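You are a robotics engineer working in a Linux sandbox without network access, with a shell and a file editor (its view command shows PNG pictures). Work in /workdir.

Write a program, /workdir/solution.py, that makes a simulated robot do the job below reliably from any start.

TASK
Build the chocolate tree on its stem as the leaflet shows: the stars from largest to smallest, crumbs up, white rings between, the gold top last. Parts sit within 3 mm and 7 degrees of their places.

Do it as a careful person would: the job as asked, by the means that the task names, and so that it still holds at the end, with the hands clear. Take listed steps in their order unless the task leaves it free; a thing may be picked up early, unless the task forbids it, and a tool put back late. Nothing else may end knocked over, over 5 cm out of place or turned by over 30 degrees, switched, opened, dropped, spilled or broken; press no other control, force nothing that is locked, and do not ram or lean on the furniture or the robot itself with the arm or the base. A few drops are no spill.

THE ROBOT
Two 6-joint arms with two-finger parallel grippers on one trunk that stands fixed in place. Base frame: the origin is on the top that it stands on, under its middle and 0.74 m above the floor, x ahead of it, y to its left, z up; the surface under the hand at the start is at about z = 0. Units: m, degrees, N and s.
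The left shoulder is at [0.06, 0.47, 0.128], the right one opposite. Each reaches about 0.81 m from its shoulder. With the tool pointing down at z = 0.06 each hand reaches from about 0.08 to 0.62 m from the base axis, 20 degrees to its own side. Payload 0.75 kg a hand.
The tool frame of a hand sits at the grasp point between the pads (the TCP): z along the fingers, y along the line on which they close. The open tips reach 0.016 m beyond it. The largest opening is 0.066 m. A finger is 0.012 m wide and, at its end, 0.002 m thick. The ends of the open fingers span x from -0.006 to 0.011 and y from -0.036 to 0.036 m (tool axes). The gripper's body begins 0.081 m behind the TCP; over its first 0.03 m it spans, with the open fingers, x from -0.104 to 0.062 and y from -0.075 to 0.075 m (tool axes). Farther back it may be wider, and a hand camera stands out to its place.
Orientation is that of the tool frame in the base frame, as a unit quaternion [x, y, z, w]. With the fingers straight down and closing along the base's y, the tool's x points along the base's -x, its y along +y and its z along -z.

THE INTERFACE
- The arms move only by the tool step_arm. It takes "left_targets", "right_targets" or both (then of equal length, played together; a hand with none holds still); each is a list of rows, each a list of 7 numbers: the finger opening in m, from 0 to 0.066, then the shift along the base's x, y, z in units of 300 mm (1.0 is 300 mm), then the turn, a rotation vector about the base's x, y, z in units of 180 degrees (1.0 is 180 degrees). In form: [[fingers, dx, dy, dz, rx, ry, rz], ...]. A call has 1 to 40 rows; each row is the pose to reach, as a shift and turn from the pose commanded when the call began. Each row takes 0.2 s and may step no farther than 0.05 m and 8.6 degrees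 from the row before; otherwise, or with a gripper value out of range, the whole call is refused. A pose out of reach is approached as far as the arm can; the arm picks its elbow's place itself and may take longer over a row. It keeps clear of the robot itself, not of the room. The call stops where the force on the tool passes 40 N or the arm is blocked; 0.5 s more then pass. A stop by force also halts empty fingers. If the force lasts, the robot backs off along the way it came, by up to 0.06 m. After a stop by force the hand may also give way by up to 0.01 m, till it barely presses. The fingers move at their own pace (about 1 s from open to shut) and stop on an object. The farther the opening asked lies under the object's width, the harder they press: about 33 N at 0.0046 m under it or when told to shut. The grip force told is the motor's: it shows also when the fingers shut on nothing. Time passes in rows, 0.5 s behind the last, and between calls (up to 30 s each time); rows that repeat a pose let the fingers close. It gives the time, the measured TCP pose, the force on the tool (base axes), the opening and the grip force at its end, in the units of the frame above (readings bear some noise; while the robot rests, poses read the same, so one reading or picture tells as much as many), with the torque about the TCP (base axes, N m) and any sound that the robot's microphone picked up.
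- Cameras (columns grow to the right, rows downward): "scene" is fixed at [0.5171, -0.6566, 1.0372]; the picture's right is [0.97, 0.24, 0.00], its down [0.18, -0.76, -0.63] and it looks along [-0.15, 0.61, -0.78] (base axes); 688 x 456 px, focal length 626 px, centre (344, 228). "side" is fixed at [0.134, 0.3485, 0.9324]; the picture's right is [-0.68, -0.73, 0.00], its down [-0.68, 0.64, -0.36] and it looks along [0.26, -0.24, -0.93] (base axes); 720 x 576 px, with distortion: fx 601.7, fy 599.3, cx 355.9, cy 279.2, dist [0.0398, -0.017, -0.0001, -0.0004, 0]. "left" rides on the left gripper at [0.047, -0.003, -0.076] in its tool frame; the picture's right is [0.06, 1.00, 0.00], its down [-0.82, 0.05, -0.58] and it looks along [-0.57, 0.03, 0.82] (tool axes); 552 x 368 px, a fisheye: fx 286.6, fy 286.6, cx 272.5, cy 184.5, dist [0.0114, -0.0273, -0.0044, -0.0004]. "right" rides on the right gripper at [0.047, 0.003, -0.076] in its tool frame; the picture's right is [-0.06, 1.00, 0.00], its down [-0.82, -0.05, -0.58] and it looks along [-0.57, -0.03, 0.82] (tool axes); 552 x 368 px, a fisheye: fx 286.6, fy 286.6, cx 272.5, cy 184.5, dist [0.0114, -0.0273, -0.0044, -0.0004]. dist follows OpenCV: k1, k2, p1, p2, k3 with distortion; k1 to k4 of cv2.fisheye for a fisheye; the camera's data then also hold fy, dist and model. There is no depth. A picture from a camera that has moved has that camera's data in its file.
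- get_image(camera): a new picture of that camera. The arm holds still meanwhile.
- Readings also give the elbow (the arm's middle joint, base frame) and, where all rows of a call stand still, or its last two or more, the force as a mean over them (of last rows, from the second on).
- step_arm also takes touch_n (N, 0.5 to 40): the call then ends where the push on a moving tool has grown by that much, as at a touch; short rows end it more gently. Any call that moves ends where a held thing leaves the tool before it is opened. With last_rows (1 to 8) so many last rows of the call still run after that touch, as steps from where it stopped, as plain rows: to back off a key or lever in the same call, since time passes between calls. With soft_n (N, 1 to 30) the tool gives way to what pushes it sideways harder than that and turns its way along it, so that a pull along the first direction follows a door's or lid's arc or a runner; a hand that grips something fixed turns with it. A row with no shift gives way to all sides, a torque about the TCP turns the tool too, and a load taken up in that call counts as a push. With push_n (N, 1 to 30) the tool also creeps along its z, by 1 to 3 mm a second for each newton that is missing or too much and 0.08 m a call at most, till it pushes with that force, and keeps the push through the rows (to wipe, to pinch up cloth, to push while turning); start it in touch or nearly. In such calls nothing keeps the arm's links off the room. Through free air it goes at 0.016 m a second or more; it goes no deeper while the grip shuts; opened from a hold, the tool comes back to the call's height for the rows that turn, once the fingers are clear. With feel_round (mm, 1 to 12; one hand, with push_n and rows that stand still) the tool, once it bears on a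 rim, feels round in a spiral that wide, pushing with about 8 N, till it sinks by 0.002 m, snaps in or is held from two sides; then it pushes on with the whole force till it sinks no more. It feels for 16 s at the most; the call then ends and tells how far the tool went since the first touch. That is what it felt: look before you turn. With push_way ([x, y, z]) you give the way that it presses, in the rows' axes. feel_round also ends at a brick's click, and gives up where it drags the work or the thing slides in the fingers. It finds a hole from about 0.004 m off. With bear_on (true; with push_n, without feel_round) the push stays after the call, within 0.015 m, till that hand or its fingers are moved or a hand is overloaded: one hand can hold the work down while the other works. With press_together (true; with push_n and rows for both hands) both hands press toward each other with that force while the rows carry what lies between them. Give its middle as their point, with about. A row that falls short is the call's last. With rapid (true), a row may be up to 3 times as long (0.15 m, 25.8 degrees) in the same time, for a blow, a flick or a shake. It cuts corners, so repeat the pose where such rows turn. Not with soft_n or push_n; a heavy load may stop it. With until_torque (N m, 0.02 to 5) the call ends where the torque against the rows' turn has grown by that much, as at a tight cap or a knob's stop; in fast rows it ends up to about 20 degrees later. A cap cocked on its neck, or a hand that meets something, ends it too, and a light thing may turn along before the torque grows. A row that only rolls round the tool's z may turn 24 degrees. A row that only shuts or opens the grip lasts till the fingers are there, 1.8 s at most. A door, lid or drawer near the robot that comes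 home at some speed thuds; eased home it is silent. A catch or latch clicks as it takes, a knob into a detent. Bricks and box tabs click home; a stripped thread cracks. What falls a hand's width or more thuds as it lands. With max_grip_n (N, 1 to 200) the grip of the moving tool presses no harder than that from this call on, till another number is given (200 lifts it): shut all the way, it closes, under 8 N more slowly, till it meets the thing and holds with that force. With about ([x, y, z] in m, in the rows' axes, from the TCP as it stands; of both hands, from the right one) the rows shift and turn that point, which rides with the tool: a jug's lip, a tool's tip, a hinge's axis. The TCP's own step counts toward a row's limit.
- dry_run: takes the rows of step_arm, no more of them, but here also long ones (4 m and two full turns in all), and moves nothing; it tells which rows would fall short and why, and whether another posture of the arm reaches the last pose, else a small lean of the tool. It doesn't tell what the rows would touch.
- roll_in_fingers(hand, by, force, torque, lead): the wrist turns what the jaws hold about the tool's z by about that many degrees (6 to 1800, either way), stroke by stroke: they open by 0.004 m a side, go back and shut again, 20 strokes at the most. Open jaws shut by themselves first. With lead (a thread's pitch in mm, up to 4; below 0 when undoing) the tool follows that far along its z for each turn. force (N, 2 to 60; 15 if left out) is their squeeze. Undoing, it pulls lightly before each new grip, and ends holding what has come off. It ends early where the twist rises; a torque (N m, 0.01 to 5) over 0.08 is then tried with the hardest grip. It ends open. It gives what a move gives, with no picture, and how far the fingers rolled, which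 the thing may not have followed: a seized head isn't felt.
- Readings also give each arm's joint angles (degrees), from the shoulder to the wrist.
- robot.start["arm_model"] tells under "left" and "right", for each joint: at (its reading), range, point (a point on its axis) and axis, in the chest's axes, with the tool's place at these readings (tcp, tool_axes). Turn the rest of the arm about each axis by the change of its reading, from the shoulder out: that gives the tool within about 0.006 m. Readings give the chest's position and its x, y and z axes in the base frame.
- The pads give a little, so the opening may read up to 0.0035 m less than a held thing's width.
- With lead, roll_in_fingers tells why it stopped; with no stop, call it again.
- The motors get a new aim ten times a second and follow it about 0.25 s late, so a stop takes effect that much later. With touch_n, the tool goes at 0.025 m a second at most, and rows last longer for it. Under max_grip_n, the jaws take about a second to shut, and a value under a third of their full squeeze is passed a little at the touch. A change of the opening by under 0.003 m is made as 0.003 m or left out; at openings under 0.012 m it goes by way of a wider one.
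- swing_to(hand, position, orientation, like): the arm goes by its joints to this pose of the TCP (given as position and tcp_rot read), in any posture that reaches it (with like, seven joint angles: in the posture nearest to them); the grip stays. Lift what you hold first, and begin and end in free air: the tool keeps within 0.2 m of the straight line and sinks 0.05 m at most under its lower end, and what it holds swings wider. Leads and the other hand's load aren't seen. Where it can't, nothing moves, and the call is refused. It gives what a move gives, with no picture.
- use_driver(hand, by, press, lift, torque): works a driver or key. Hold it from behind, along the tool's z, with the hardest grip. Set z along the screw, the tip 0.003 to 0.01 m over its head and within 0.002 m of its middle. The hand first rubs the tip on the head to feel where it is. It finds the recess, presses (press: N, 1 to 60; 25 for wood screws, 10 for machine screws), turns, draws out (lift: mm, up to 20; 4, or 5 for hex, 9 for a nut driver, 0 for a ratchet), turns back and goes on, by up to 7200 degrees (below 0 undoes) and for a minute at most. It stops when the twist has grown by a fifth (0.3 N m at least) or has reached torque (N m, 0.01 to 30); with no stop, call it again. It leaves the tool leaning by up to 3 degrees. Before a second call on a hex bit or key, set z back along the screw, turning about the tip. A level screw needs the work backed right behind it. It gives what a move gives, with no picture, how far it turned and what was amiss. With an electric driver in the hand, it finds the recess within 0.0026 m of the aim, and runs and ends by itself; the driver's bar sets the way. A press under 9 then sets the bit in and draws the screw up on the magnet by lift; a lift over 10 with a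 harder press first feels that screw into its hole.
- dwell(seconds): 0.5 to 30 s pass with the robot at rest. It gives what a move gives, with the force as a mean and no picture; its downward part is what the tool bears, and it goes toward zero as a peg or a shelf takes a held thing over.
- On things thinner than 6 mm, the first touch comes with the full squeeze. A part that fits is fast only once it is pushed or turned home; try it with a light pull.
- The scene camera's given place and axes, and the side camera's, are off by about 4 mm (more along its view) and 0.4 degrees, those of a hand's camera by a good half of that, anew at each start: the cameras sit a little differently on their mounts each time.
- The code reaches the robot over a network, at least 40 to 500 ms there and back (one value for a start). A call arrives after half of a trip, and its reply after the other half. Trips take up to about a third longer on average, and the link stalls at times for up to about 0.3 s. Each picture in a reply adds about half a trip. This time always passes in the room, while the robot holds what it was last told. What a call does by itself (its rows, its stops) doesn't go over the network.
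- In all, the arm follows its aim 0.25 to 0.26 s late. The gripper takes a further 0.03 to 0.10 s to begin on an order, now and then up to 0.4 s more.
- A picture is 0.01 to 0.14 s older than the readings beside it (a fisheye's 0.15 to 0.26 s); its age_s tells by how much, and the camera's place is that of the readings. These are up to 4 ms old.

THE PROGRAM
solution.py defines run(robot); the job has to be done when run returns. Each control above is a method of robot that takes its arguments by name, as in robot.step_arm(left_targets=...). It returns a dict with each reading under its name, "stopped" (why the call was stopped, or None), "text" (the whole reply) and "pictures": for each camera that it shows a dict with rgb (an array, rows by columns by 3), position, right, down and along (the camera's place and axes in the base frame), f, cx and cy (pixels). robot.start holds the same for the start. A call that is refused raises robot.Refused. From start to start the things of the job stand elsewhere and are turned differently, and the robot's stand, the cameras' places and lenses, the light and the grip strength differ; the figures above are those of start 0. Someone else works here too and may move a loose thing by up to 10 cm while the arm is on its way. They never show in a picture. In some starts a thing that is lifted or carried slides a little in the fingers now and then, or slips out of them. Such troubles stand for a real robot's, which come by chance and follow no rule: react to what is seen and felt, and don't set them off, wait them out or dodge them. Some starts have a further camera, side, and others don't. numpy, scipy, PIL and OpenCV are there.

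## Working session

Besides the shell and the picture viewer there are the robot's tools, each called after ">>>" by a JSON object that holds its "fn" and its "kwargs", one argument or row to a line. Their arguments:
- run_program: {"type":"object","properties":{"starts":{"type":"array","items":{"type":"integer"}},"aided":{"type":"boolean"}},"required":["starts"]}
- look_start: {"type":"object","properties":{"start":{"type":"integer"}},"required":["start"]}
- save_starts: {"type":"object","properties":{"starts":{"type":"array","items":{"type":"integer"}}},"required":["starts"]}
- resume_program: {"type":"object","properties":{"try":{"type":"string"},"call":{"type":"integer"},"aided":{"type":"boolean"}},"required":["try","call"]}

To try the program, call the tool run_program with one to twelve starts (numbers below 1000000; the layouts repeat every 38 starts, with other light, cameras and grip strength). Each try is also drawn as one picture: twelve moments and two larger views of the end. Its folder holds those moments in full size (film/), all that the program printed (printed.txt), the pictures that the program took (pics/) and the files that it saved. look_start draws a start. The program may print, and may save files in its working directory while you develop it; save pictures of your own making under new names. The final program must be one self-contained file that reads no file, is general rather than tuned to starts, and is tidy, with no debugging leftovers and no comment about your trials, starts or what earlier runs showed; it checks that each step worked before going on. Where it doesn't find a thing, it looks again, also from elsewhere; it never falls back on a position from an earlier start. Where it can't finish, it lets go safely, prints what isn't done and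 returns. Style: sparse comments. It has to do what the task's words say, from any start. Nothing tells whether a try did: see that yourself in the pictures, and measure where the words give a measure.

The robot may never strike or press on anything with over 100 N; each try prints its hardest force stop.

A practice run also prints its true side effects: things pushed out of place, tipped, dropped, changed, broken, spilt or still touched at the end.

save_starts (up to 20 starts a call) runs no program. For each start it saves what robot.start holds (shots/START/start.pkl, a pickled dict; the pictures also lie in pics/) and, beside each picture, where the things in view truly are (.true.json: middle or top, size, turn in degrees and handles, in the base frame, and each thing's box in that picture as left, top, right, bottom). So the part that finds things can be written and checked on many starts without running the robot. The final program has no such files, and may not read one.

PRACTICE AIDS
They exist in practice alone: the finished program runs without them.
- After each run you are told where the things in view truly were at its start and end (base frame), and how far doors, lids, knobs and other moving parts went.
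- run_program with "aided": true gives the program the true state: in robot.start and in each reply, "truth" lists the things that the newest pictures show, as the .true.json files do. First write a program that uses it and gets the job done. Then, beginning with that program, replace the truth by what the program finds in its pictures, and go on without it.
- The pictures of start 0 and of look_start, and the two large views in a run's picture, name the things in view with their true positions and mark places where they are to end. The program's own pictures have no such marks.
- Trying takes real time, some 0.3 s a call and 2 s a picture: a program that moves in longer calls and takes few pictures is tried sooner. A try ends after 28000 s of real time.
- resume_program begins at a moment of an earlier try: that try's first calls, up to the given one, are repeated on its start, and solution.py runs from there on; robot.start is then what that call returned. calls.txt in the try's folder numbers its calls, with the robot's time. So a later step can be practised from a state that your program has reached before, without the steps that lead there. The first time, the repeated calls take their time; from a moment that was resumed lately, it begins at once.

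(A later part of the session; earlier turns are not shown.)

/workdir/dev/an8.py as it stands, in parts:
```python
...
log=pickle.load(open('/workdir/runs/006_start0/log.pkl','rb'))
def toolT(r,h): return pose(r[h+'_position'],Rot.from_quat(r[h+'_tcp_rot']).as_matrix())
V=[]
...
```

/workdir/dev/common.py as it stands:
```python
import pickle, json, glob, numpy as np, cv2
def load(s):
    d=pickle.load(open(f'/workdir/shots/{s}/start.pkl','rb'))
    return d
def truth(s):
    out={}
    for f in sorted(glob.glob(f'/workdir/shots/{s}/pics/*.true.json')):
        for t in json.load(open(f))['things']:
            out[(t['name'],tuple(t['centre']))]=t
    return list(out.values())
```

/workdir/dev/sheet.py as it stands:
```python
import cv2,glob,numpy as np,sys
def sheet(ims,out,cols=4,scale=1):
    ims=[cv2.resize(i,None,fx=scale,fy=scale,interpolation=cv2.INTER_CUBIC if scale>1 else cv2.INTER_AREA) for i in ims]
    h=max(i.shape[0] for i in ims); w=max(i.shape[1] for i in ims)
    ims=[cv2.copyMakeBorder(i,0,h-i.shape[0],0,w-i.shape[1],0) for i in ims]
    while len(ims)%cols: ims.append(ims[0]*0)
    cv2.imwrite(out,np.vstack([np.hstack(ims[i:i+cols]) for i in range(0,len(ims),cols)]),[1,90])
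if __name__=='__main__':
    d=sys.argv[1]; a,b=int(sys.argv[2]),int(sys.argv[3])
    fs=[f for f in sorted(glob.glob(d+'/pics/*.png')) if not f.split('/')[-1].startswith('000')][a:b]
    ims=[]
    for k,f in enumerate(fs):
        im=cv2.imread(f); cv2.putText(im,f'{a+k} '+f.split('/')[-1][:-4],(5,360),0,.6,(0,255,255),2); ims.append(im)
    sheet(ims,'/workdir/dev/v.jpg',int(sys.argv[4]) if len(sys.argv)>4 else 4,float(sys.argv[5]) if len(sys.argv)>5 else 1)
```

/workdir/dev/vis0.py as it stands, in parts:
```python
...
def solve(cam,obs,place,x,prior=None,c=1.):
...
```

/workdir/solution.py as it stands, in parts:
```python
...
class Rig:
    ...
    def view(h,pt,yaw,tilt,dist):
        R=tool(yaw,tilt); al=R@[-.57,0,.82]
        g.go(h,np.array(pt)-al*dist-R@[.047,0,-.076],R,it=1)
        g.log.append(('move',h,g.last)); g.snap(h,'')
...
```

View /workdir/dev/v.jpg

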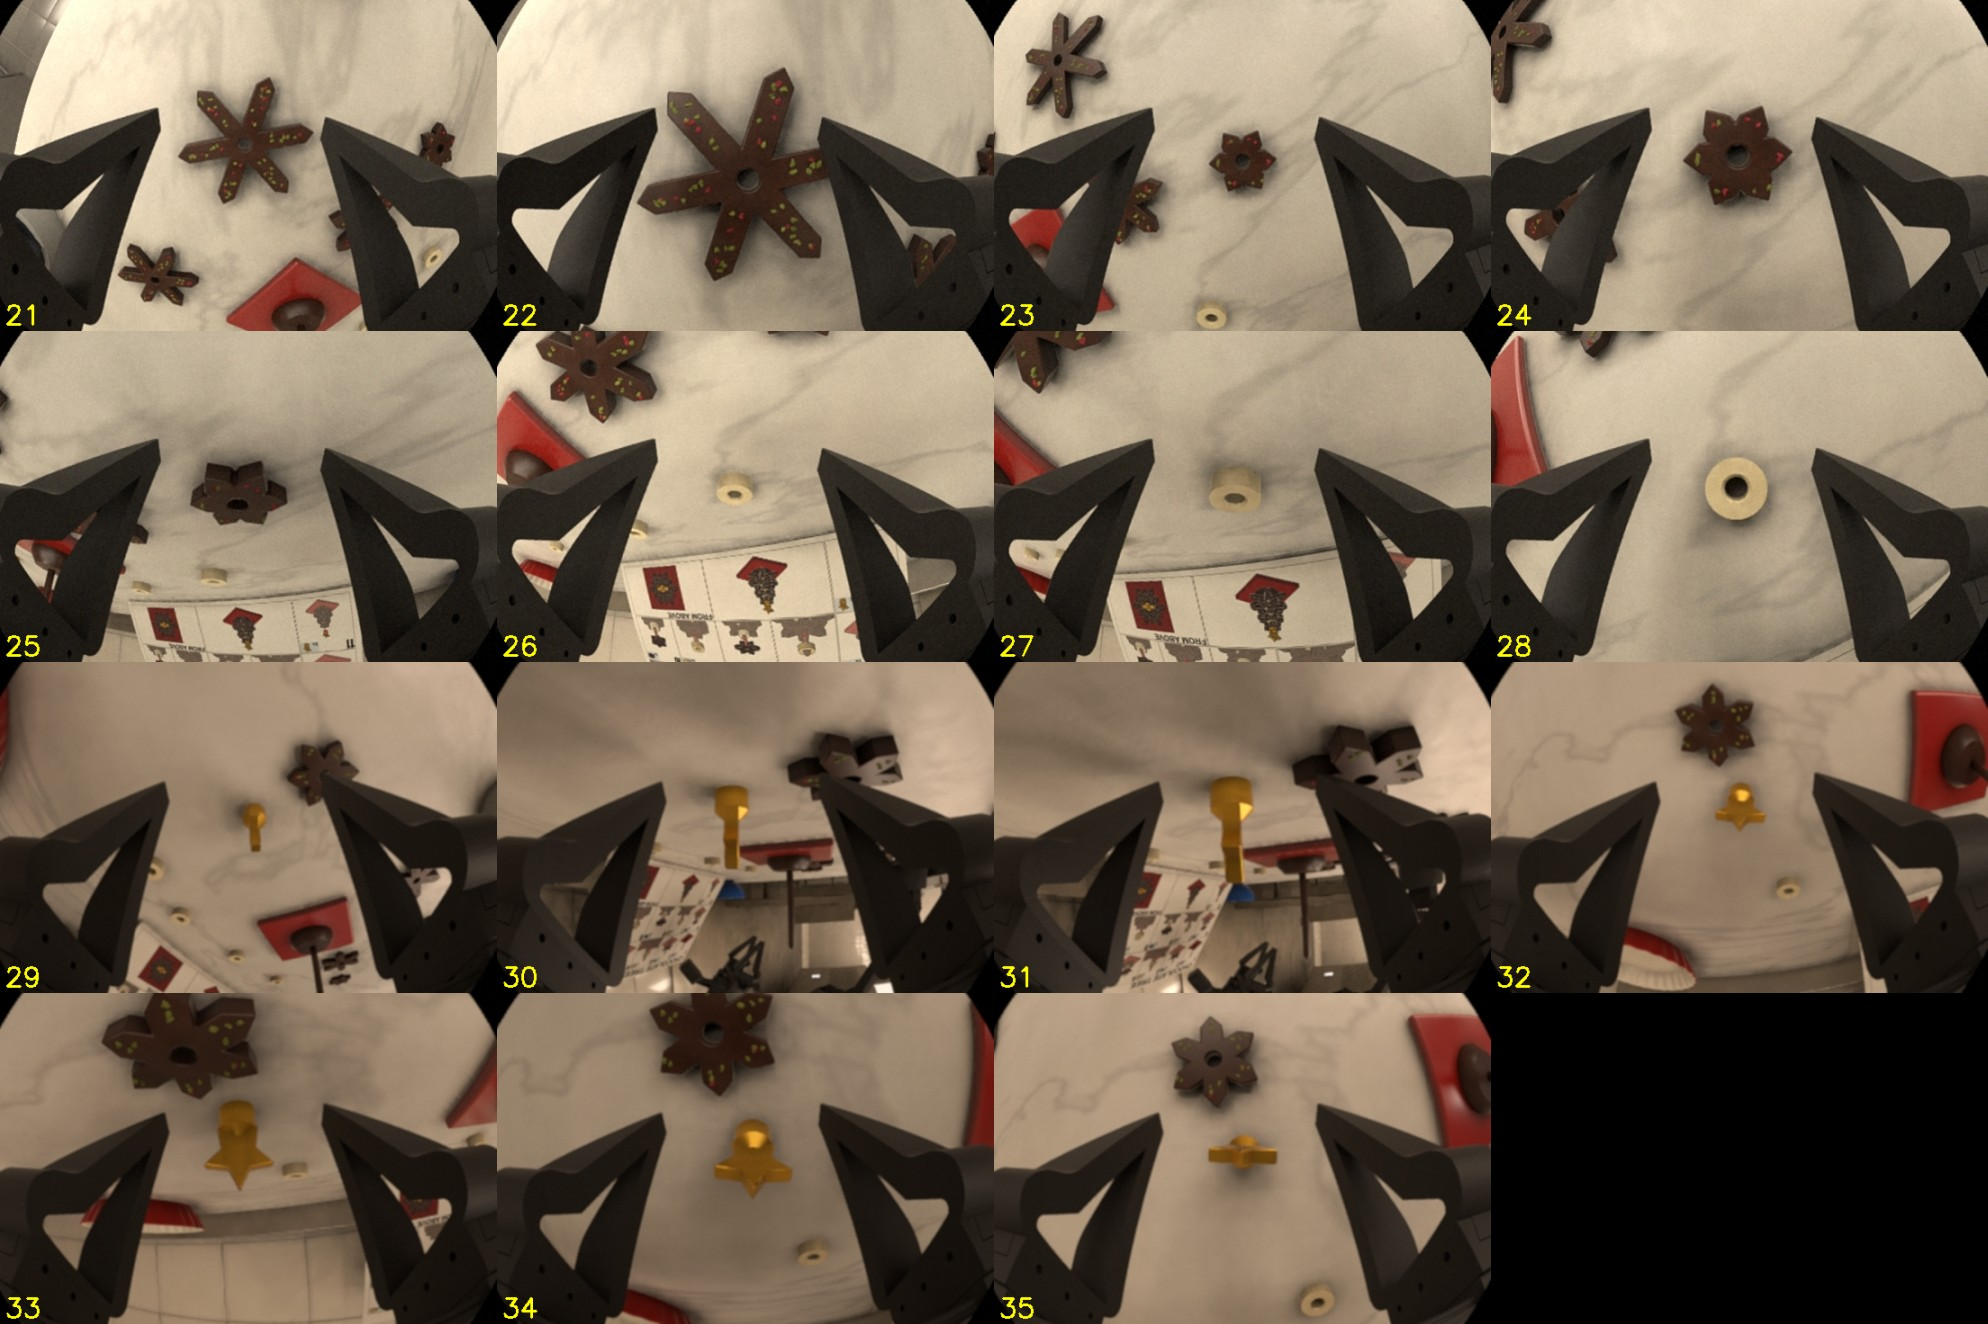

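```bash
mkdir -p /workdir/src; cd /workdir/src; cat > a_geometry.py <<'E'
"""Builds the chocolate tree: each part is found, gripped and threaded under the eye of a hand camera."""
from dataclasses import dataclass

import cv2
import numpy as np
from scipy.ndimage import gaussian_filter1d
from scipy.optimize import least_squares
from scipy.spatial.transform import Rotation

MM = 0.001
DEG = np.pi / 180
inv = np.linalg.inv
norm = np.linalg.norm


# ---------------------------------------------------------------- geometry

def pose(position=(0, 0, 0), rotation=np.eye(3)):
    T = np.eye(4)
    T[:3, :3], T[:3, 3] = rotation, position
    return T


def shift(x=0.0, y=0.0, z=0.0):
    return pose((x, y, z))


def twist(x):
    return pose(x[:3], cv2.Rodrigues(np.array(x[3:], float))[0])


def turn(x=0.0, y=0.0, z=0.0):
    return twist((0, 0, 0, x, y, z))


def flat(x, y, yaw, z=0.0):
    return shift(x, y, z) @ turn(z=yaw)


def rotvec(T):
    return Rotation.from_matrix(T[:3, :3]).as_rotvec()


def gap(a, b):
    """The shift and the turn, in base axes, that take pose a to pose b."""
    return np.r_[b[:3, 3] - a[:3, 3], rotvec(b @ inv(a))]


def apply(T, points):
    return points @ T[:3, :3].T + T[:3, 3]


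def wrap(angle, period=2 * np.pi):
    return (angle + period / 2) % period - period / 2


def yaw_of(T):
    return np.arctan2(-T[0, 1], T[1, 1])


def lean_of(T):
    return np.arccos(np.clip(T[2, 2], -1, 1))


def apart(a, b):
    return norm(a[:2, 3] - b[:2, 3])


def spread(x, y, z, rx, ry, rz):
    """Standard deviations of a pose, given in millimetres and degrees."""
    return np.array([x * MM, y * MM, z * MM, rx * DEG, ry * DEG, rz * DEG])


# ---------------------------------------------------------------- the things, as convex pieces

TABLE, CHOCOLATE, RED, WHITE, GOLD, BLACK = range(6)


def lathe(profile, sides=36):
    a = np.linspace(0, 2 * np.pi, sides, endpoint=False)
    return np.vstack([np.c_[r * np.cos(a), r * np.sin(a), np.full(sides, z)] for r, z in profile])


def prism(outline, low, high):
    return np.array([(x, y, z) for z in (low, high) for x, y in outline])


def moved(T, pieces):
    return [(colour, apply(T, corners)) for colour, corners in pieces]


@dataclass(eq=False)
class Kind:
    name: str
    pieces: list
    radius: float
    height: float
    period: float = 0.0     # it looks the same after this turn; 0 if round
    pinch: tuple = (0, 0, 0)  # where the fingertips go, in its own frame
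    width: float = 0.0      # across the fingers there
    opening: float = 0.0
    tilts: tuple = ()       # of the hand, best first


def star(name, radius, pinch, width, opening, tilts):
    shoulder = radius - .009
    bar = prism([(radius, 0), (shoulder, .008), (-shoulder, .008),
                 (-radius, 0), (-shoulder, -.008), (shoulder, -.008)], 0, .010)
    pieces = [(CHOCOLATE, apply(turn(z=k * 60 * DEG), bar)) for k in range(3)]
    return Kind(name + ' star', pieces, radius, .010, 60 * DEG, (pinch, 0, .002), width, opening, tilts)


def gold_top():
    point = np.array([(x, y, z) for y in (-.005, .005)
                      for x, z in ((0, 0), (.0053, .0073), (0, .021), (-.0053, .0073))])
    pieces = [(GOLD, lathe([(.011, 0), (.011, .016), (.005, .022)]))]
    pieces += [(GOLD, apply(shift(z=.030) @ turn(y=k * 72 * DEG), point)) for k in range(5)]
    return Kind('gold top', pieces, .020, .051, 180 * DEG, (0, 0, .025), .010, .030, (-8, 0, 8))


def fingers(opening):
    wedge = np.array([(8.5, 0, 17), (8.5, 3, 17), (-1.1, 0, 17), (-1.1, 3, 17),
                      (24.5, 33.8, -60), (-28.6, 7.4, -60), (-28.6, 90, -60)]) * MM + (0, opening / 2, 0)
    return [(BLACK, wedge), (BLACK, wedge * (1, -1, 1))]


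FINGERTIP = np.array([.0037, 0, .017])
STEM_TIP = .146
DOME_TOP = .028
STAND = Kind('stem', [
    (RED, prism([(.065, .065), (-.065, .065), (-.065, -.065), (.065, -.065)], .001, .010)),
    (CHOCOLATE, lathe([(.034, .010), (.034, .0155), (.025, .0285)])),
    *[(CHOCOLATE, lathe([(.005, z), (.005, z + .011)], 16)) for z in np.arange(.0285, .13, .011)],
    (CHOCOLATE, lathe([(.005, .1385), (.005, .140), (.002, STEM_TIP)], 16)),
], .092, STEM_TIP, 90 * DEG)

# The big stars are held by an arm, so that the stem passes in front of the hand; the small ones between arms.
LARGEST = star('largest', .058, -.042, .016, .028, (10, 16))
LARGE = star('large', .050, -.037, .016, .028, (4, 12))
MEDIUM = star('medium', .042, -.032, .016, .026, (4, 12))
SMALL = star('small', .034, 0, .052, .066, (-8, 0, 8))
SMALLEST = star('smallest', .027, 0, .043, .062, (-8, 0, 8))
STARS = (LARGEST, LARGE, MEDIUM, SMALL, SMALLEST)
RING = Kind('white ring', [(WHITE, lathe([(.014, 0), (.014, .012)]))],
            .014, .012, 0.0, (0, 0, .003), .028, .042, (-6, 0, 8))
TOP = gold_top()

# The leaflet's order, each part with its turn against the plate's left-right axis.
ORDER = [(LARGEST, 0), (RING, 0), (LARGE, 30), (RING, 0), (MEDIUM, 0),
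         (RING, 0), (SMALL, 30), (RING, 0), (SMALLEST, 0), (TOP, 0)]
E
cat > b_vision.py <<'E'


# ---------------------------------------------------------------- pictures

SHADES = np.array([(1, 1, 1), (.10, .06, .06), (.50, .05, .06), (1.0, .95, .65), (.55, .30, .03), (.04, .04, .04)])


def contrast(inner, outer):
    """Weights on linear RGB that rise by about one from the outer colour to the inner."""
    pair = {inner, outer}
    step = SHADES[inner] - SHADES[outer]
    weights = step
    if pair == {WHITE, TABLE}:
        weights = np.array([1, .6, -1.6])
    elif pair == {RED, TABLE}:
        weights = np.array([.4, -1, -.3])
    elif pair == {CHOCOLATE, RED}:
        weights = np.array([1, -.5, -.5])
    return weights / (weights @ step)


CONTRAST = np.array([[contrast(a, b) if a != b else np.zeros(3) for b in range(6)] for a in range(6)])


@dataclass
class Fit:
    pose: np.ndarray
    score: float    # share of the expected outline that was found
    points: int


class View:
    """A fisheye picture, balanced to the table's white, and the pose it was taken from."""

    def __init__(self, picture, tool, mount, opening):
        self.focal = np.array([picture['f'], picture.get('fy', picture['f'])])
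        self.centre = np.array([picture['cx'], picture['cy']])
        self.dist = picture['dist']
        rgb = np.asarray(picture['rgb'], np.float32)
        blue = rgb[..., 2]
        low, high = np.percentile(blue, (75, 95))
        self.rgb = rgb / rgb[(blue >= low) & (blue <= high)].mean(0)
        self.linear = self.rgb ** 2.2
        rows, cols = np.indices(blue.shape)
        self.rim = np.hypot(cols - self.centre[0], rows - self.centre[1]) > 275
        self.rim[:2] = self.rim[-2:] = self.rim[:, :2] = self.rim[:, -2:] = True
        self.mount, self.opening = mount, opening
        self.stand_at(tool)

    def stand_at(self, tool):
        self.tool = tool
        self.eye = (tool @ self.mount)[:3, 3]
        self.to_camera = inv(tool @ self.mount)
        self.blocked = self.rim.astype(np.uint8)
        for _, corners in moved(tool, fingers(self.opening)):
            self.paint(self.blocked, self.outline(corners)[1], 1)

    def project(self, points):
        p = apply(self.to_camera, points)
        r = np.hypot(p[..., 0], p[..., 1]) + 1e-12
        angle = np.arctan2(r, p[..., 2])
        bent = angle * np.polyval([*self.dist[3::-1], 1], angle ** 2)
        return p[..., :2] * (bent / r)[..., None] * self.focal + self.centre

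    def outline(self, corners, step=2.5):
        """Points along a convex piece's outline: in space, in the picture, and their outward normals."""
        rays = corners - self.eye
        ahead = (rays / norm(rays, axis=1)[:, None]).mean(0)
        across = np.cross(self.to_camera[1, :3], ahead)
        plane = np.c_[rays @ across, rays @ np.cross(ahead, across)] / np.maximum(rays @ ahead, 1e-4)[:, None]
        order = cv2.convexHull(plane.astype(np.float32), returnPoints=False)[:, 0]
        hull = corners[np.r_[order, order[0]]]
        length = np.r_[0, np.cumsum(norm(np.diff(self.project(hull), axis=0), axis=1))]
        count = max(12, int(length[-1] / step))
        t = np.interp((np.arange(count) + .5) * length[-1] / count, length, np.arange(len(hull)))
        i = t.astype(int)
        side = hull[i + 1] - hull[i]
        points = hull[i] + side * (t - i)[:, None]
        pixels = self.project(points)
        along = self.project(points + side * 1e-3) - pixels
        return points, pixels, np.c_[along[:, 1], -along[:, 0]] / (norm(along, axis=1)[:, None] + 1e-12)

    @staticmethod
    def paint(image, pixels, value):
        cv2.fillPoly(image, [np.round(pixels * 16).astype(np.int32)], int(value), shift=4)

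    @staticmethod
    def at(image, pixels):
        i = np.clip(np.round(pixels).astype(int), 0, (image.shape[1] - 1, image.shape[0] - 1))
        return image[i[..., 1], i[..., 0]]

    def expected_edges(self, pieces, others):
        """The parts of the pieces' outline that show against another colour."""
        scene = pieces + others
        outlines = [self.outline(corners) for _, corners in scene]
        order = np.argsort([corners[:, 2].mean() for _, corners in scene])
        layers = np.zeros(self.rim.shape, np.uint8)
        for layer, k in enumerate(order, 1):
            self.paint(layers, outlines[k][1], layer)
        layers[self.blocked > 0] = len(scene) + 1
        colours = np.array([TABLE, *(scene[k][0] for k in order), BLACK])
        found = []
        for layer, k in enumerate(order, 1):
            if k < len(pieces):
                points, pixels, normals = outlines[k]
                inner, near, far = (self.at(layers, pixels + d * normals) for d in (-2, 1.5, 4))
                keep = ((near < layer) & (far < layer) & (colours[near] == colours[far])
                        & (colours[near] != scene[k][0]) & (colours[inner] == scene[k][0]))
                found.append((points[keep], pixels[keep], normals[keep], CONTRAST[scene[k][0], colours[near[keep]]]))
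        return [np.concatenate(column) for column in zip(*found)]

    def find_edges(self, pixels, normals, weights, reach):
        """How far out along each normal the edge lies, and how strong it is."""
        t = np.arange(-reach - 2.5, reach + 2.6, .5)
        line = pixels[:, None] + normals[:, None] * t[:, None]
        sideways = (normals[:, ::-1] * (-1, 1))[:, None]
        colours = sum(cv2.remap(self.linear, np.float32(line + k * sideways), None, cv2.INTER_LINEAR,
                                borderMode=cv2.BORDER_REPLICATE) for k in (-1, 0, 1)) / 3
        slope = -2 * gaussian_filter1d(np.einsum('ijk,ik->ij', colours, weights), 1.6, axis=1, order=1)
        slope /= np.maximum(gaussian_filter1d(colours[..., 0], 8, axis=1), .15)
        slope[self.at(self.blocked, line) > 0] = 0
        slope, t = slope[:, 4:-4], t[4:-4]
        peak = 1 + np.argmax((slope * np.exp(-.3 * (t / reach) ** 2))[:, 1:-1], axis=1)
        before, top, after = (slope[np.arange(len(peak)), peak + k] for k in (-1, 0, 1))
        return t[peak] + np.clip(.25 * (before - after) / np.minimum(before - 2 * top + after, -1e-9), -.5, .5), top

    def fit(self, pieces, guess, sigma, reach=8.0, others=()):
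        """Moves the pieces from the guessed pose, as far as sigma allows, till their outline lies on the picture's."""
        x = np.zeros(6)
        reaches = [*np.geomspace(reach, 2.5, 2 + int(np.log(reach / 2.5) / .35)), 2.5]
        for reach in reaches:
            T = guess @ twist(x)
            points, pixels, normals, weights = self.expected_edges(moved(T, pieces), list(others))
            if len(points) < 8:
                return Fit(guess, 0.0, 0)
            offsets, strength = self.find_edges(pixels, normals, weights, reach)
            edges, points = pixels + normals * offsets[:, None], apply(inv(T), points)

            def misses(x):
                return ((self.project(apply(guess @ twist(x), points)) - edges) * normals).sum(1)

            slopes = np.column_stack([(misses(x + 1e-6 * e) - misses(x)) / 1e-6 for e in np.eye(6)])
            for _ in range(3):
                miss = misses(x)
                trust = np.clip(strength / .15, 0, 1) / (1 + (miss / max(.7, reach / 4)) ** 2)
                x = x - np.linalg.solve(slopes.T @ (slopes * trust[:, None]) + np.diag(sigma ** -2.0),
                                        slopes.T @ (trust * miss) + x / sigma ** 2)
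        return Fit(guess @ twist(x), float(np.mean((abs(misses(x)) < 1) & (strength > .06))), len(points))
E
cat > ../dev/lib.py <<'E'
import glob, pickle, json
exec(''.join(open(f).read() for f in sorted(glob.glob('/workdir/src/[a-y]_*.py'))))
from common import load, truth
from sheet import sheet
np.set_printoptions(suppress=True,linewidth=200,precision=2)
def toolT(r,h): return pose(r[h+'_position'],Rotation.from_quat(r[h+'_tcp_rot']).as_matrix())
def camT(p): return pose(p['position'],Rotation.from_matrix(np.column_stack([p['right'],p['down'],p['along']])).as_matrix())
def kind_of(name):
    if 'stem' in name: return STAND
    if 'ring' in name: return RING
    if 'gold' in name: return TOP
    for k in STARS:
        if name.split()[0]==k.name.split()[0]: return k
def things(tr): return [(kind_of(t['name']),flat(*t['centre'][:2],t['yaw']*DEG)) for t in tr if kind_of(t['name'])]
def overlay(view,items,scale=2,crop=None,text=''):
    im=np.clip(view.rgb[:,:,::-1]*200,0,255).astype(np.uint8)
    im=cv2.resize(im,None,fx=scale,fy=scale,interpolation=cv2.INTER_CUBIC)
    for pieces,others in items:
        for q in view.expected_edges(pieces,list(others))[1]:
            cv2.circle(im,tuple(np.round(((q+.5)*scale-.5)*16).astype(int)),12,(0,255,0),-1,cv2.LINE_AA,4)
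    if crop is not None:
        c,r=crop; c=np.round(c*scale).astype(int); r=int(r*scale); im=cv2.copyMakeBorder(im,r,r,r,r,0)[max(0,c[1]):c[1]+2*r,max(0,c[0]):c[0]+2*r].copy()
    cv2.putText(im,text,(4,im.shape[0]-6),0,.55,(0,255,255),1,cv2.LINE_AA)
    return im
KK=np.array([1e3]*3+[1/DEG]*3)
def finger_mount(view):
    """temporary"""
    return view.mount
E
cd ../dev; cat > t1.py <<'E'
from lib import *
import time
log=pickle.load(open('/workdir/runs/005_start0/log.pkl','rb')); TH=things(truth(0)); ims=[]
for k in (0,6,12,13,16,20,21,22,23,24,25,26,27,28,29,30,31,32,33,34,35):
    mv=log[2*k][2];h=log[2*k+1][1]; p=log[2*k+1][2]['pictures'][h]
    v=View(p,toolT(mv,h),inv(toolT(mv,h))@camT(p),.066)
    kind,T=min(TH,key=lambda t:norm(v.project(t[1][:3,3]+[0,0,t[0].height/2])-v.centre))
    t0=time.time(); f=v.fit(kind.pieces,T,spread(15,15,10,2,2,5),20); f=v.fit(kind.pieces,f.pose,spread(15,15,10,2,2,5),6)
    P,px,n,w=v.expected_edges(moved(f.pose,kind.pieces),[]); d,s=v.find_edges(px,n,w,2.5)
    inn=v.at(v.linear,px-3*n); out=v.at(v.linear,px+3*n)
    print(k,kind.name,'%.2f %d'%(f.score,f.points),gap(T,f.pose)*KK,'bias %.2f str'%np.median(d),np.percentile(s,(10,50)),np.median(inn,0),np.median(out,0),'%.2fs'%(time.time()-t0))
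    r=norm(px-px.mean(0),axis=1).max()+12
    ims.append(overlay(v,[(moved(f.pose,kind.pieces),[])],140/r,(px.mean(0),r),str(k)))
m=v.blocked>0; im=np.clip(v.rgb[:,:,::-1]*200,0,255).astype(np.uint8); im[m,0]=160; ims.append(cv2.resize(im,(280,187)))
sheet(ims,'v.jpg',6)
E
python3 t1.py
```

```text
0 stem 0.99 321 [ 4.03  6.25 -2.88  1.45  0.55 -0.4 ] bias 0.01 str [0.27 0.36] [0.37 0.05 0.04] [0.54 0.52 0.51] 0.09s
6 stem 0.97 290 [-0.79 10.03 -1.36  2.14  0.45  0.12] bias 0.01 str [0.25 0.36] [0.36 0.04 0.03] [0.37 0.27 0.27] 0.09s
12 stem 0.98 285 [-1.44 11.56 -2.13  1.77  0.31 -0.32] bias 0.00 str [0.23 0.34] [0.38 0.04 0.03] [0.47 0.19 0.17] 0.09s
13 stem 0.99 316 [ 2.64  4.29 -7.54  1.78  0.4  -0.3 ] bias -0.02 str [0.25 0.41] [0.16 0.05 0.04] [0.62 0.6  0.61] 0.09s
16 white ring 0.93 27 [ 9.03  1.13 -7.9   0.13 -0.37  0.22] bias -0.00 str [0.21 0.25] [0.68 0.62 0.44] [0.9  0.88 0.89] 0.02s
20 white ring 0.59 29 [ 1.57  3.26 -0.35 -0.67 -0.44  0.08] bias -0.04 str [0.01 0.18] [0.45 0.41 0.29] [0.91 0.92 0.9 ] 0.02s
21 largest star 0.94 278 [ 1.03  6.85 -1.96  1.39  0.15 -1.23] bias -0.11 str [0.15 0.44] [0.07 0.04 0.03] [0.34 0.33 0.33] 0.05s
22 largest star 0.82 437 [ 2.46  2.75 -0.53  1.05 -0.03 -1.34] bias -0.24 str [0.06 0.4 ] [0.06 0.03 0.02] [0.23 0.22 0.21] 0.06s
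23 smallest star 0.96 96 [ 0.07  2.26  0.37  0.77 -1.22 -0.39] bias -0.01 str [0.26 0.49] [0.07 0.03 0.02] [0.38 0.37 0.36] 0.04s
24 smallest star 0.91 163 [ 0.15  0.88 -0.91  0.38  0.33 -0.48] bias 0.01 str [0.13 0.49] [0.07 0.03 0.02] [0.34 0.33 0.33] 0.04s
25 smallest star 0.97 124 [-0.77 -2.23 -4.13  0.63  0.66 -0.35] bias 0.02 str [0.35 0.58] [0.05 0.03 0.02] [0.37 0.37 0.37] 0.04s
26 white ring 0.96 49 [ 2.27 -2.33 -7.02  0.29 -1.16  0.32] bias 0.01 str [0.22 0.26] [0.73 0.62 0.43] [0.61 0.62 0.59] 0.02s
27 white ring 0.99 72 [ 0.06 -1.27 -3.59  1.22  0.58 -1.36] bias 0.01 str [0.2  0.25] [0.52 0.45 0.32] [0.43 0.42 0.41] 0.02s
28 white ring 1.00 86 [ 0.16  0.71  1.65 -0.09  0.02  1.23] bias -0.01 str [0.33 0.39] [1.02 0.9  0.62] [0.46 0.45 0.44] 0.03s
29 gold top 0.88 75 [-2.97  7.56 -9.27 -0.98  1.78 -0.18] bias -0.08 str [0.11 0.34] [0.42 0.22 0.02] [0.72 0.69 0.68] 0.05s
30 gold top 0.67 123 [10.03  7.38 -2.17 -2.3   3.49 -3.97] bias -0.13 str [0.15 0.35] [0.41 0.2  0.02] [0.85 0.82 0.81] 0.05s
31 gold top 0.62 144 [ 8.45  8.52 -3.65 -2.03  3.29 -3.72] bias -0.04 str [0.1  0.35] [0.42 0.22 0.02] [0.94 0.92 0.88] 0.05s
32 gold top 0.88 76 [ -1.14  -0.35 -10.05   1.34   2.87   0.91] bias -0.04 str [0.11 0.19] [0.54 0.29 0.04] [0.58 0.57 0.54] 0.04s
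33 gold top 0.71 124 [ 2.09 -6.24 -4.78 -1.11  0.4  -5.33] bias 0.02 str [0.11 0.29] [0.48 0.27 0.03] [0.77 0.75 0.72] 0.05s
34 gold top 0.77 122 [-1.01 -0.43 -7.2   1.37  3.63 -0.5 ] bias -0.05 str [0.08 0.16] [0.53 0.29 0.04] [0.51 0.49 0.47] 0.05s
35 gold top 0.63 86 [-2.44  3.74 -6.1   2.39  0.86  1.25] bias 0.08 str [0.04 0.17] [0.46 0.23 0.03] [0.6  0.57 0.57] 0.04s
```

View /workdir/dev/v.jpg

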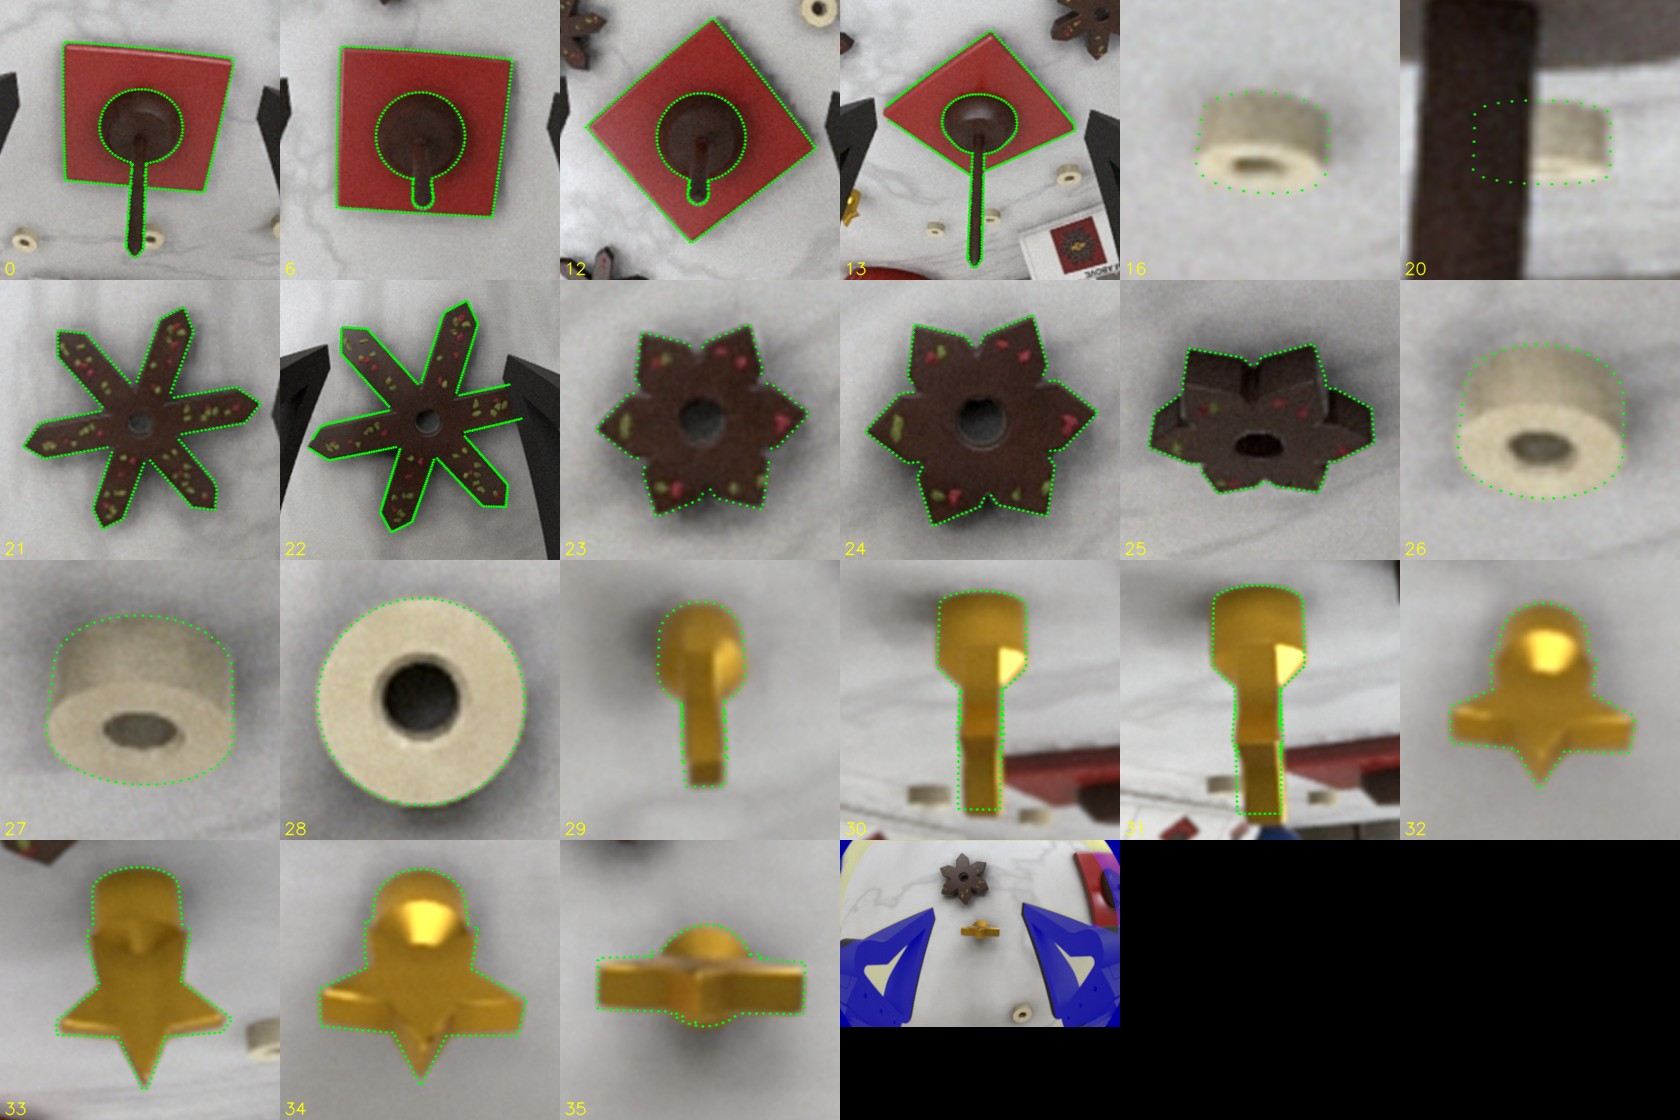

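```bash
cd /workdir/dev; cat > t2.py <<'E'
from lib import *
log=pickle.load(open('/workdir/runs/005_start0/log.pkl','rb')); TH=things(truth(0)); ims=[]
xs,y,s=pickle.load(open('an2.pkl','rb'))
def view(k):
    mv=log[2*k][2];h=log[2*k+1][1]; p=log[2*k+1][2]['pictures'][h]
    X=inv(toolT(mv,h))@camT(p); C=camT(p)@twist(xs[k]) if k<28 else camT(p)
    return View(p,C@inv(X),X,.066)
for k in (0,6,12,13,14,15,21,22,23,24,25,26,27):
    v=view(k); out=[]
    for kind,T in TH:
        px=v.project(T[:3,3])
        if kind is TOP or v.at(v.blocked,px) or norm(T[:3,3]-v.eye)>.36: continue
        f=v.fit(kind.pieces,T,spread(15,15,10,.3,.3,5),5)
        if f.score>.8:
            d=f.pose[:3,3]-T[:3,3]; u=T[:3,3]-v.eye; out.append('%s %.1f/%d'%(kind.name[:8],d@u/norm(u)*1e3,norm(u)*1e3))
    print(k,out)
def top(s):
    th,R,ri,zc,sr,sh,cr,ch=s*MM
    point=np.array([(x,y,z) for y in (-th,th) for x,z in ((0,0),(ri*np.sin(36*DEG),ri*np.cos(36*DEG)),(0,R),(-ri*np.sin(36*DEG),ri*np.cos(36*DEG)))])
    return [(GOLD,lathe([(sr,0),(sr,sh),(cr,ch)]))]+[(GOLD,apply(shift(z=zc)@turn(y=k*72*DEG),point)) for k in range(5)]
s=np.array([4.5,21,9,30,11,15,4.5,22.]); s0=s.copy(); V=[view(k) for k in range(29,36)]
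T0=[T for k,T in TH if k is TOP][0]; Ts=[v.fit(top(s),T0,spread(15,15,10,2,2,5),20).pose for v in V]
def cost(s):
    c=0
    for i,v in enumerate(V):
        f=v.fit(top(s),Ts[i],spread(15,15,10,2,2,5),2.6)
        P,px,n,w=v.expected_edges(moved(f.pose,top(s)),[]); d,st=v.find_edges(px,n,w,2.5); c+=np.mean(np.log1p((d/.6)**2))
    return c+(((s-s0)/[9,1,9,9,.3,9,9,9])**2).sum()*.1
best=cost(s)
for step in (.8,.4,.4,.2,.2):
    for j in range(8):
        for sg in (1,-1):
            t=s.copy(); t[j]+=sg*step; c=cost(t)
            if c<best: best,s=c,t; break
    Ts=[v.fit(top(s),T,spread(15,15,10,2,2,5),4).pose for v,T in zip(V,Ts)]; best=cost(s)
    print(best,s)
for v,T in zip(V,Ts):
    px=v.expected_edges(moved(T,top(s)),[])[1]; r=norm(px-px.mean(0),axis=1).max()+12; print(gap(T0,T)*KK)
    ims.append(overlay(v,[(moved(T,top(s)),[])],170/r,(px.mean(0),r)))
sheet(ims,'v.jpg',4)
E
time python3 t2.py
```

```text
0 ['stem 2.3/323', 'largest  3.3/313']
6 ['stem 1.5/327', 'medium s 3.0/328']
12 ['stem 2.0/327', 'white ri 7.1/334', 'medium s 2.8/342']
13 ['stem 3.5/312', 'large st 3.9/297', 'medium s 2.3/257', 'white ri 1.5/347', 'smallest 3.0/282']
14 ['stem 2.3/249', 'white ri 3.5/325', 'white ri 2.6/299']
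15 ['white ri 2.2/279']
21 ['stem 4.5/344', 'largest  1.5/219', 'large st 3.8/312', 'smallest 4.9/294']
22 ['largest  0.4/132', 'smallest 2.7/242']
23 ['largest  2.5/276', 'white ri 2.6/269', 'smallest 1.4/208']
24 ['smallest 0.5/132']
25 ['white ri -0.6/282', 'smallest 0.5/144']
26 ['stem -4.0/273', 'medium s 0.7/161', 'white ri 0.9/209']
27 ['white ri -0.2/144']
3.9947382611408613 [ 4.5 20.2  9.8 30.  11.  15.   3.7 22. ]
3.9401566891495134 [ 4.5 20.2 10.2 30.4 11.  15.   4.1 22. ]
3.8405197242872835 [ 4.5 20.6 10.2 30.  11.  15.4  4.5 22. ]
3.6943232974082036 [ 4.3 20.4 10.2 30.  11.  15.2  4.5 22. ]
3.678902483036715 [ 4.3 20.4 10.2 30.  11.  15.   4.5 21.8]
[-4.39  2.82  0.04  4.11 -0.41  0.96]
[ 7.47  0.98  0.98 -2.19  2.68 -2.82]
[ 6.94  4.47 -1.27 -1.23  1.34 -1.23]
[-3.05  0.28 -5.71  1.    1.56  0.92]
[ 2.22 -6.18 -4.98 -0.45  0.93 -0.24]
[-2.01 -0.13 -4.74  1.04  2.06 -0.14]
[-2.37  3.62 -1.35  2.24  0.94  0.45]
real	0m8.591s
user	0m8.603s
sys	0m0.183s
```

View /workdir/dev/v.jpg

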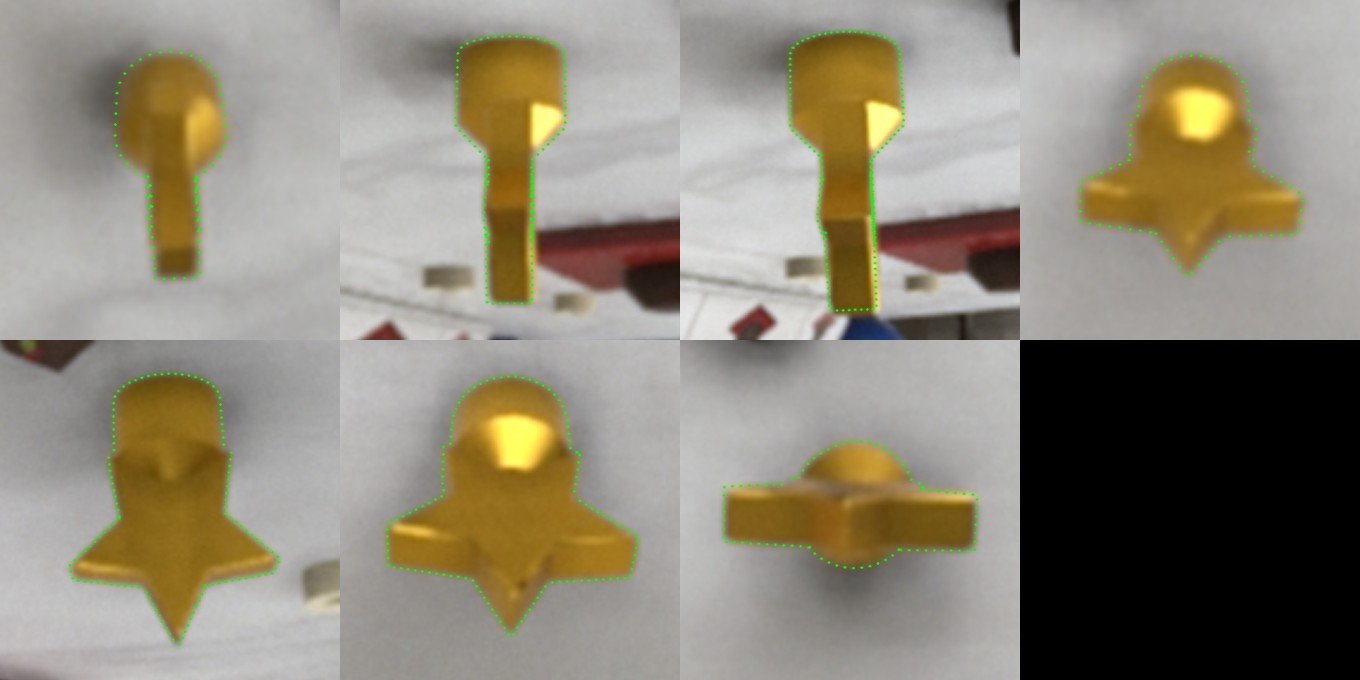

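```bash
cd /workdir/dev; python3 - <<'E'
import re
p='/workdir/src/a_geometry.py'; t=open(p).read()
t=t.replace("for y in (-.005, .005)","for y in (-.0044, .0044)").replace("(.0053, .0073), (0, .021), (-.0053, .0073)","(.006, .0083), (0, .0206), (-.006, .0083)").replace("(.011, .016), (.005, .022)","(.011, .015), (.0045, .022)").replace("(0, 0, .025), .010, .030","(0, 0, .025), .009, .030")
open(p,'w').write(t)
E
cat > t3.py <<'E'
from lib import *
log=pickle.load(open('/workdir/runs/005_start0/log.pkl','rb')); TH=things(truth(0)); ims=[]
xs,y,s=pickle.load(open('an2.pkl','rb')); print(s)
def view(k):
    mv=log[2*k][2];h=log[2*k+1][1]; p=log[2*k+1][2]['pictures'][h]
    X=inv(toolT(mv,h))@camT(p); C=camT(p)@twist(xs[k]) if k<28 else camT(p)
    return View(p,C@inv(X),X,.066)
for g in (2.2,1,.6):
  R={}
  for k in range(28):
    v=view(k); v.linear=v.rgb**g
    for kind,T in TH:
        px=v.project(T[:3,3])
        if kind is TOP or v.at(v.blocked,px) or norm(T[:3,3]-v.eye)>.36: continue
        f=v.fit(kind.pieces,T,spread(15,15,10,.3,.3,5),5)
        if f.score>.8:
            d=f.pose[:3,3]-T[:3,3]; u=T[:3,3]-v.eye; R.setdefault(kind.name,[]).append((d@u/norm(u)*1e3,norm(u)*1e3,f.score))
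  for n,a in R.items():
    a=np.array(a); near=a[:,1]<230; print(g,n,len(a),'far',np.median(a[~near,0]).round(1),np.std(a[~near,0]).round(1),'near',a[near,0],a[:,2].mean().round(2))
E
time python3 t3.py
```

```text
[  7.98   8.96  10.13  64.88   1.62  10.33  33.68  15.72  24.98  29.04   4.99 140.16   2.2   14.02  12.47  -0.33  -0.73  -0.35]
2.2 stem 20 far 2.3 1.7 near [ 1.22  1.07 -0.8 ] 0.97
2.2 largest star 6 far 2.7 0.4 near [1.52 0.41] 0.87
2.2 large star 9 far 2.8 0.7 near [] 0.93
2.2 white ring 17 far 2.3 2.5 near [ 0.91 -0.21] 0.96
2.2 medium star 6 far 2.8 0.4 near [0.66] 0.92
2.2 smallest star 7 far 3.5 0.9 near [1.45 0.48 0.48] 0.95
2.2 small star 1 far 4.8 0.0 near [] 0.97
1 stem 19 far 3.8 2.5 near [1.42 0.95] 0.97
1 largest star 6 far 4.6 0.7 near [2.73 0.84] 0.91
1 large star 8 far 5.0 1.0 near [] 0.95
1 white ring 20 far 1.8 2.5 near [ 1.11 -0.14] 0.97
1 medium star 7 far 5.4 1.5 near [1.51] 0.9
1 smallest star 7 far 6.5 1.9 near [3.5  1.25 1.77] 0.97
1 small star 1 far 8.9 0.0 near [] 1.0
0.6 stem 17 far 4.2 3.1 near [1.07] 0.92
0.6 largest star 5 far 5.1 0.8 near [3.12] 0.92
0.6 large star 8 far 5.9 1.0 near [] 0.93
0.6 white ring 19 far 1.3 3.4 near [ 1.1  -0.13] 0.95
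0.6 medium star 6 far 6.7 1.2 near [1.8] 0.9
0.6 smallest star 7 far 7.5 2.6 near [4.27 1.48 2.09] 0.96
0.6 small star 1 far 10.1 0.0 near [] 1.0
real	0m4.247s
user	0m4.259s
sys	0m0.176s
```

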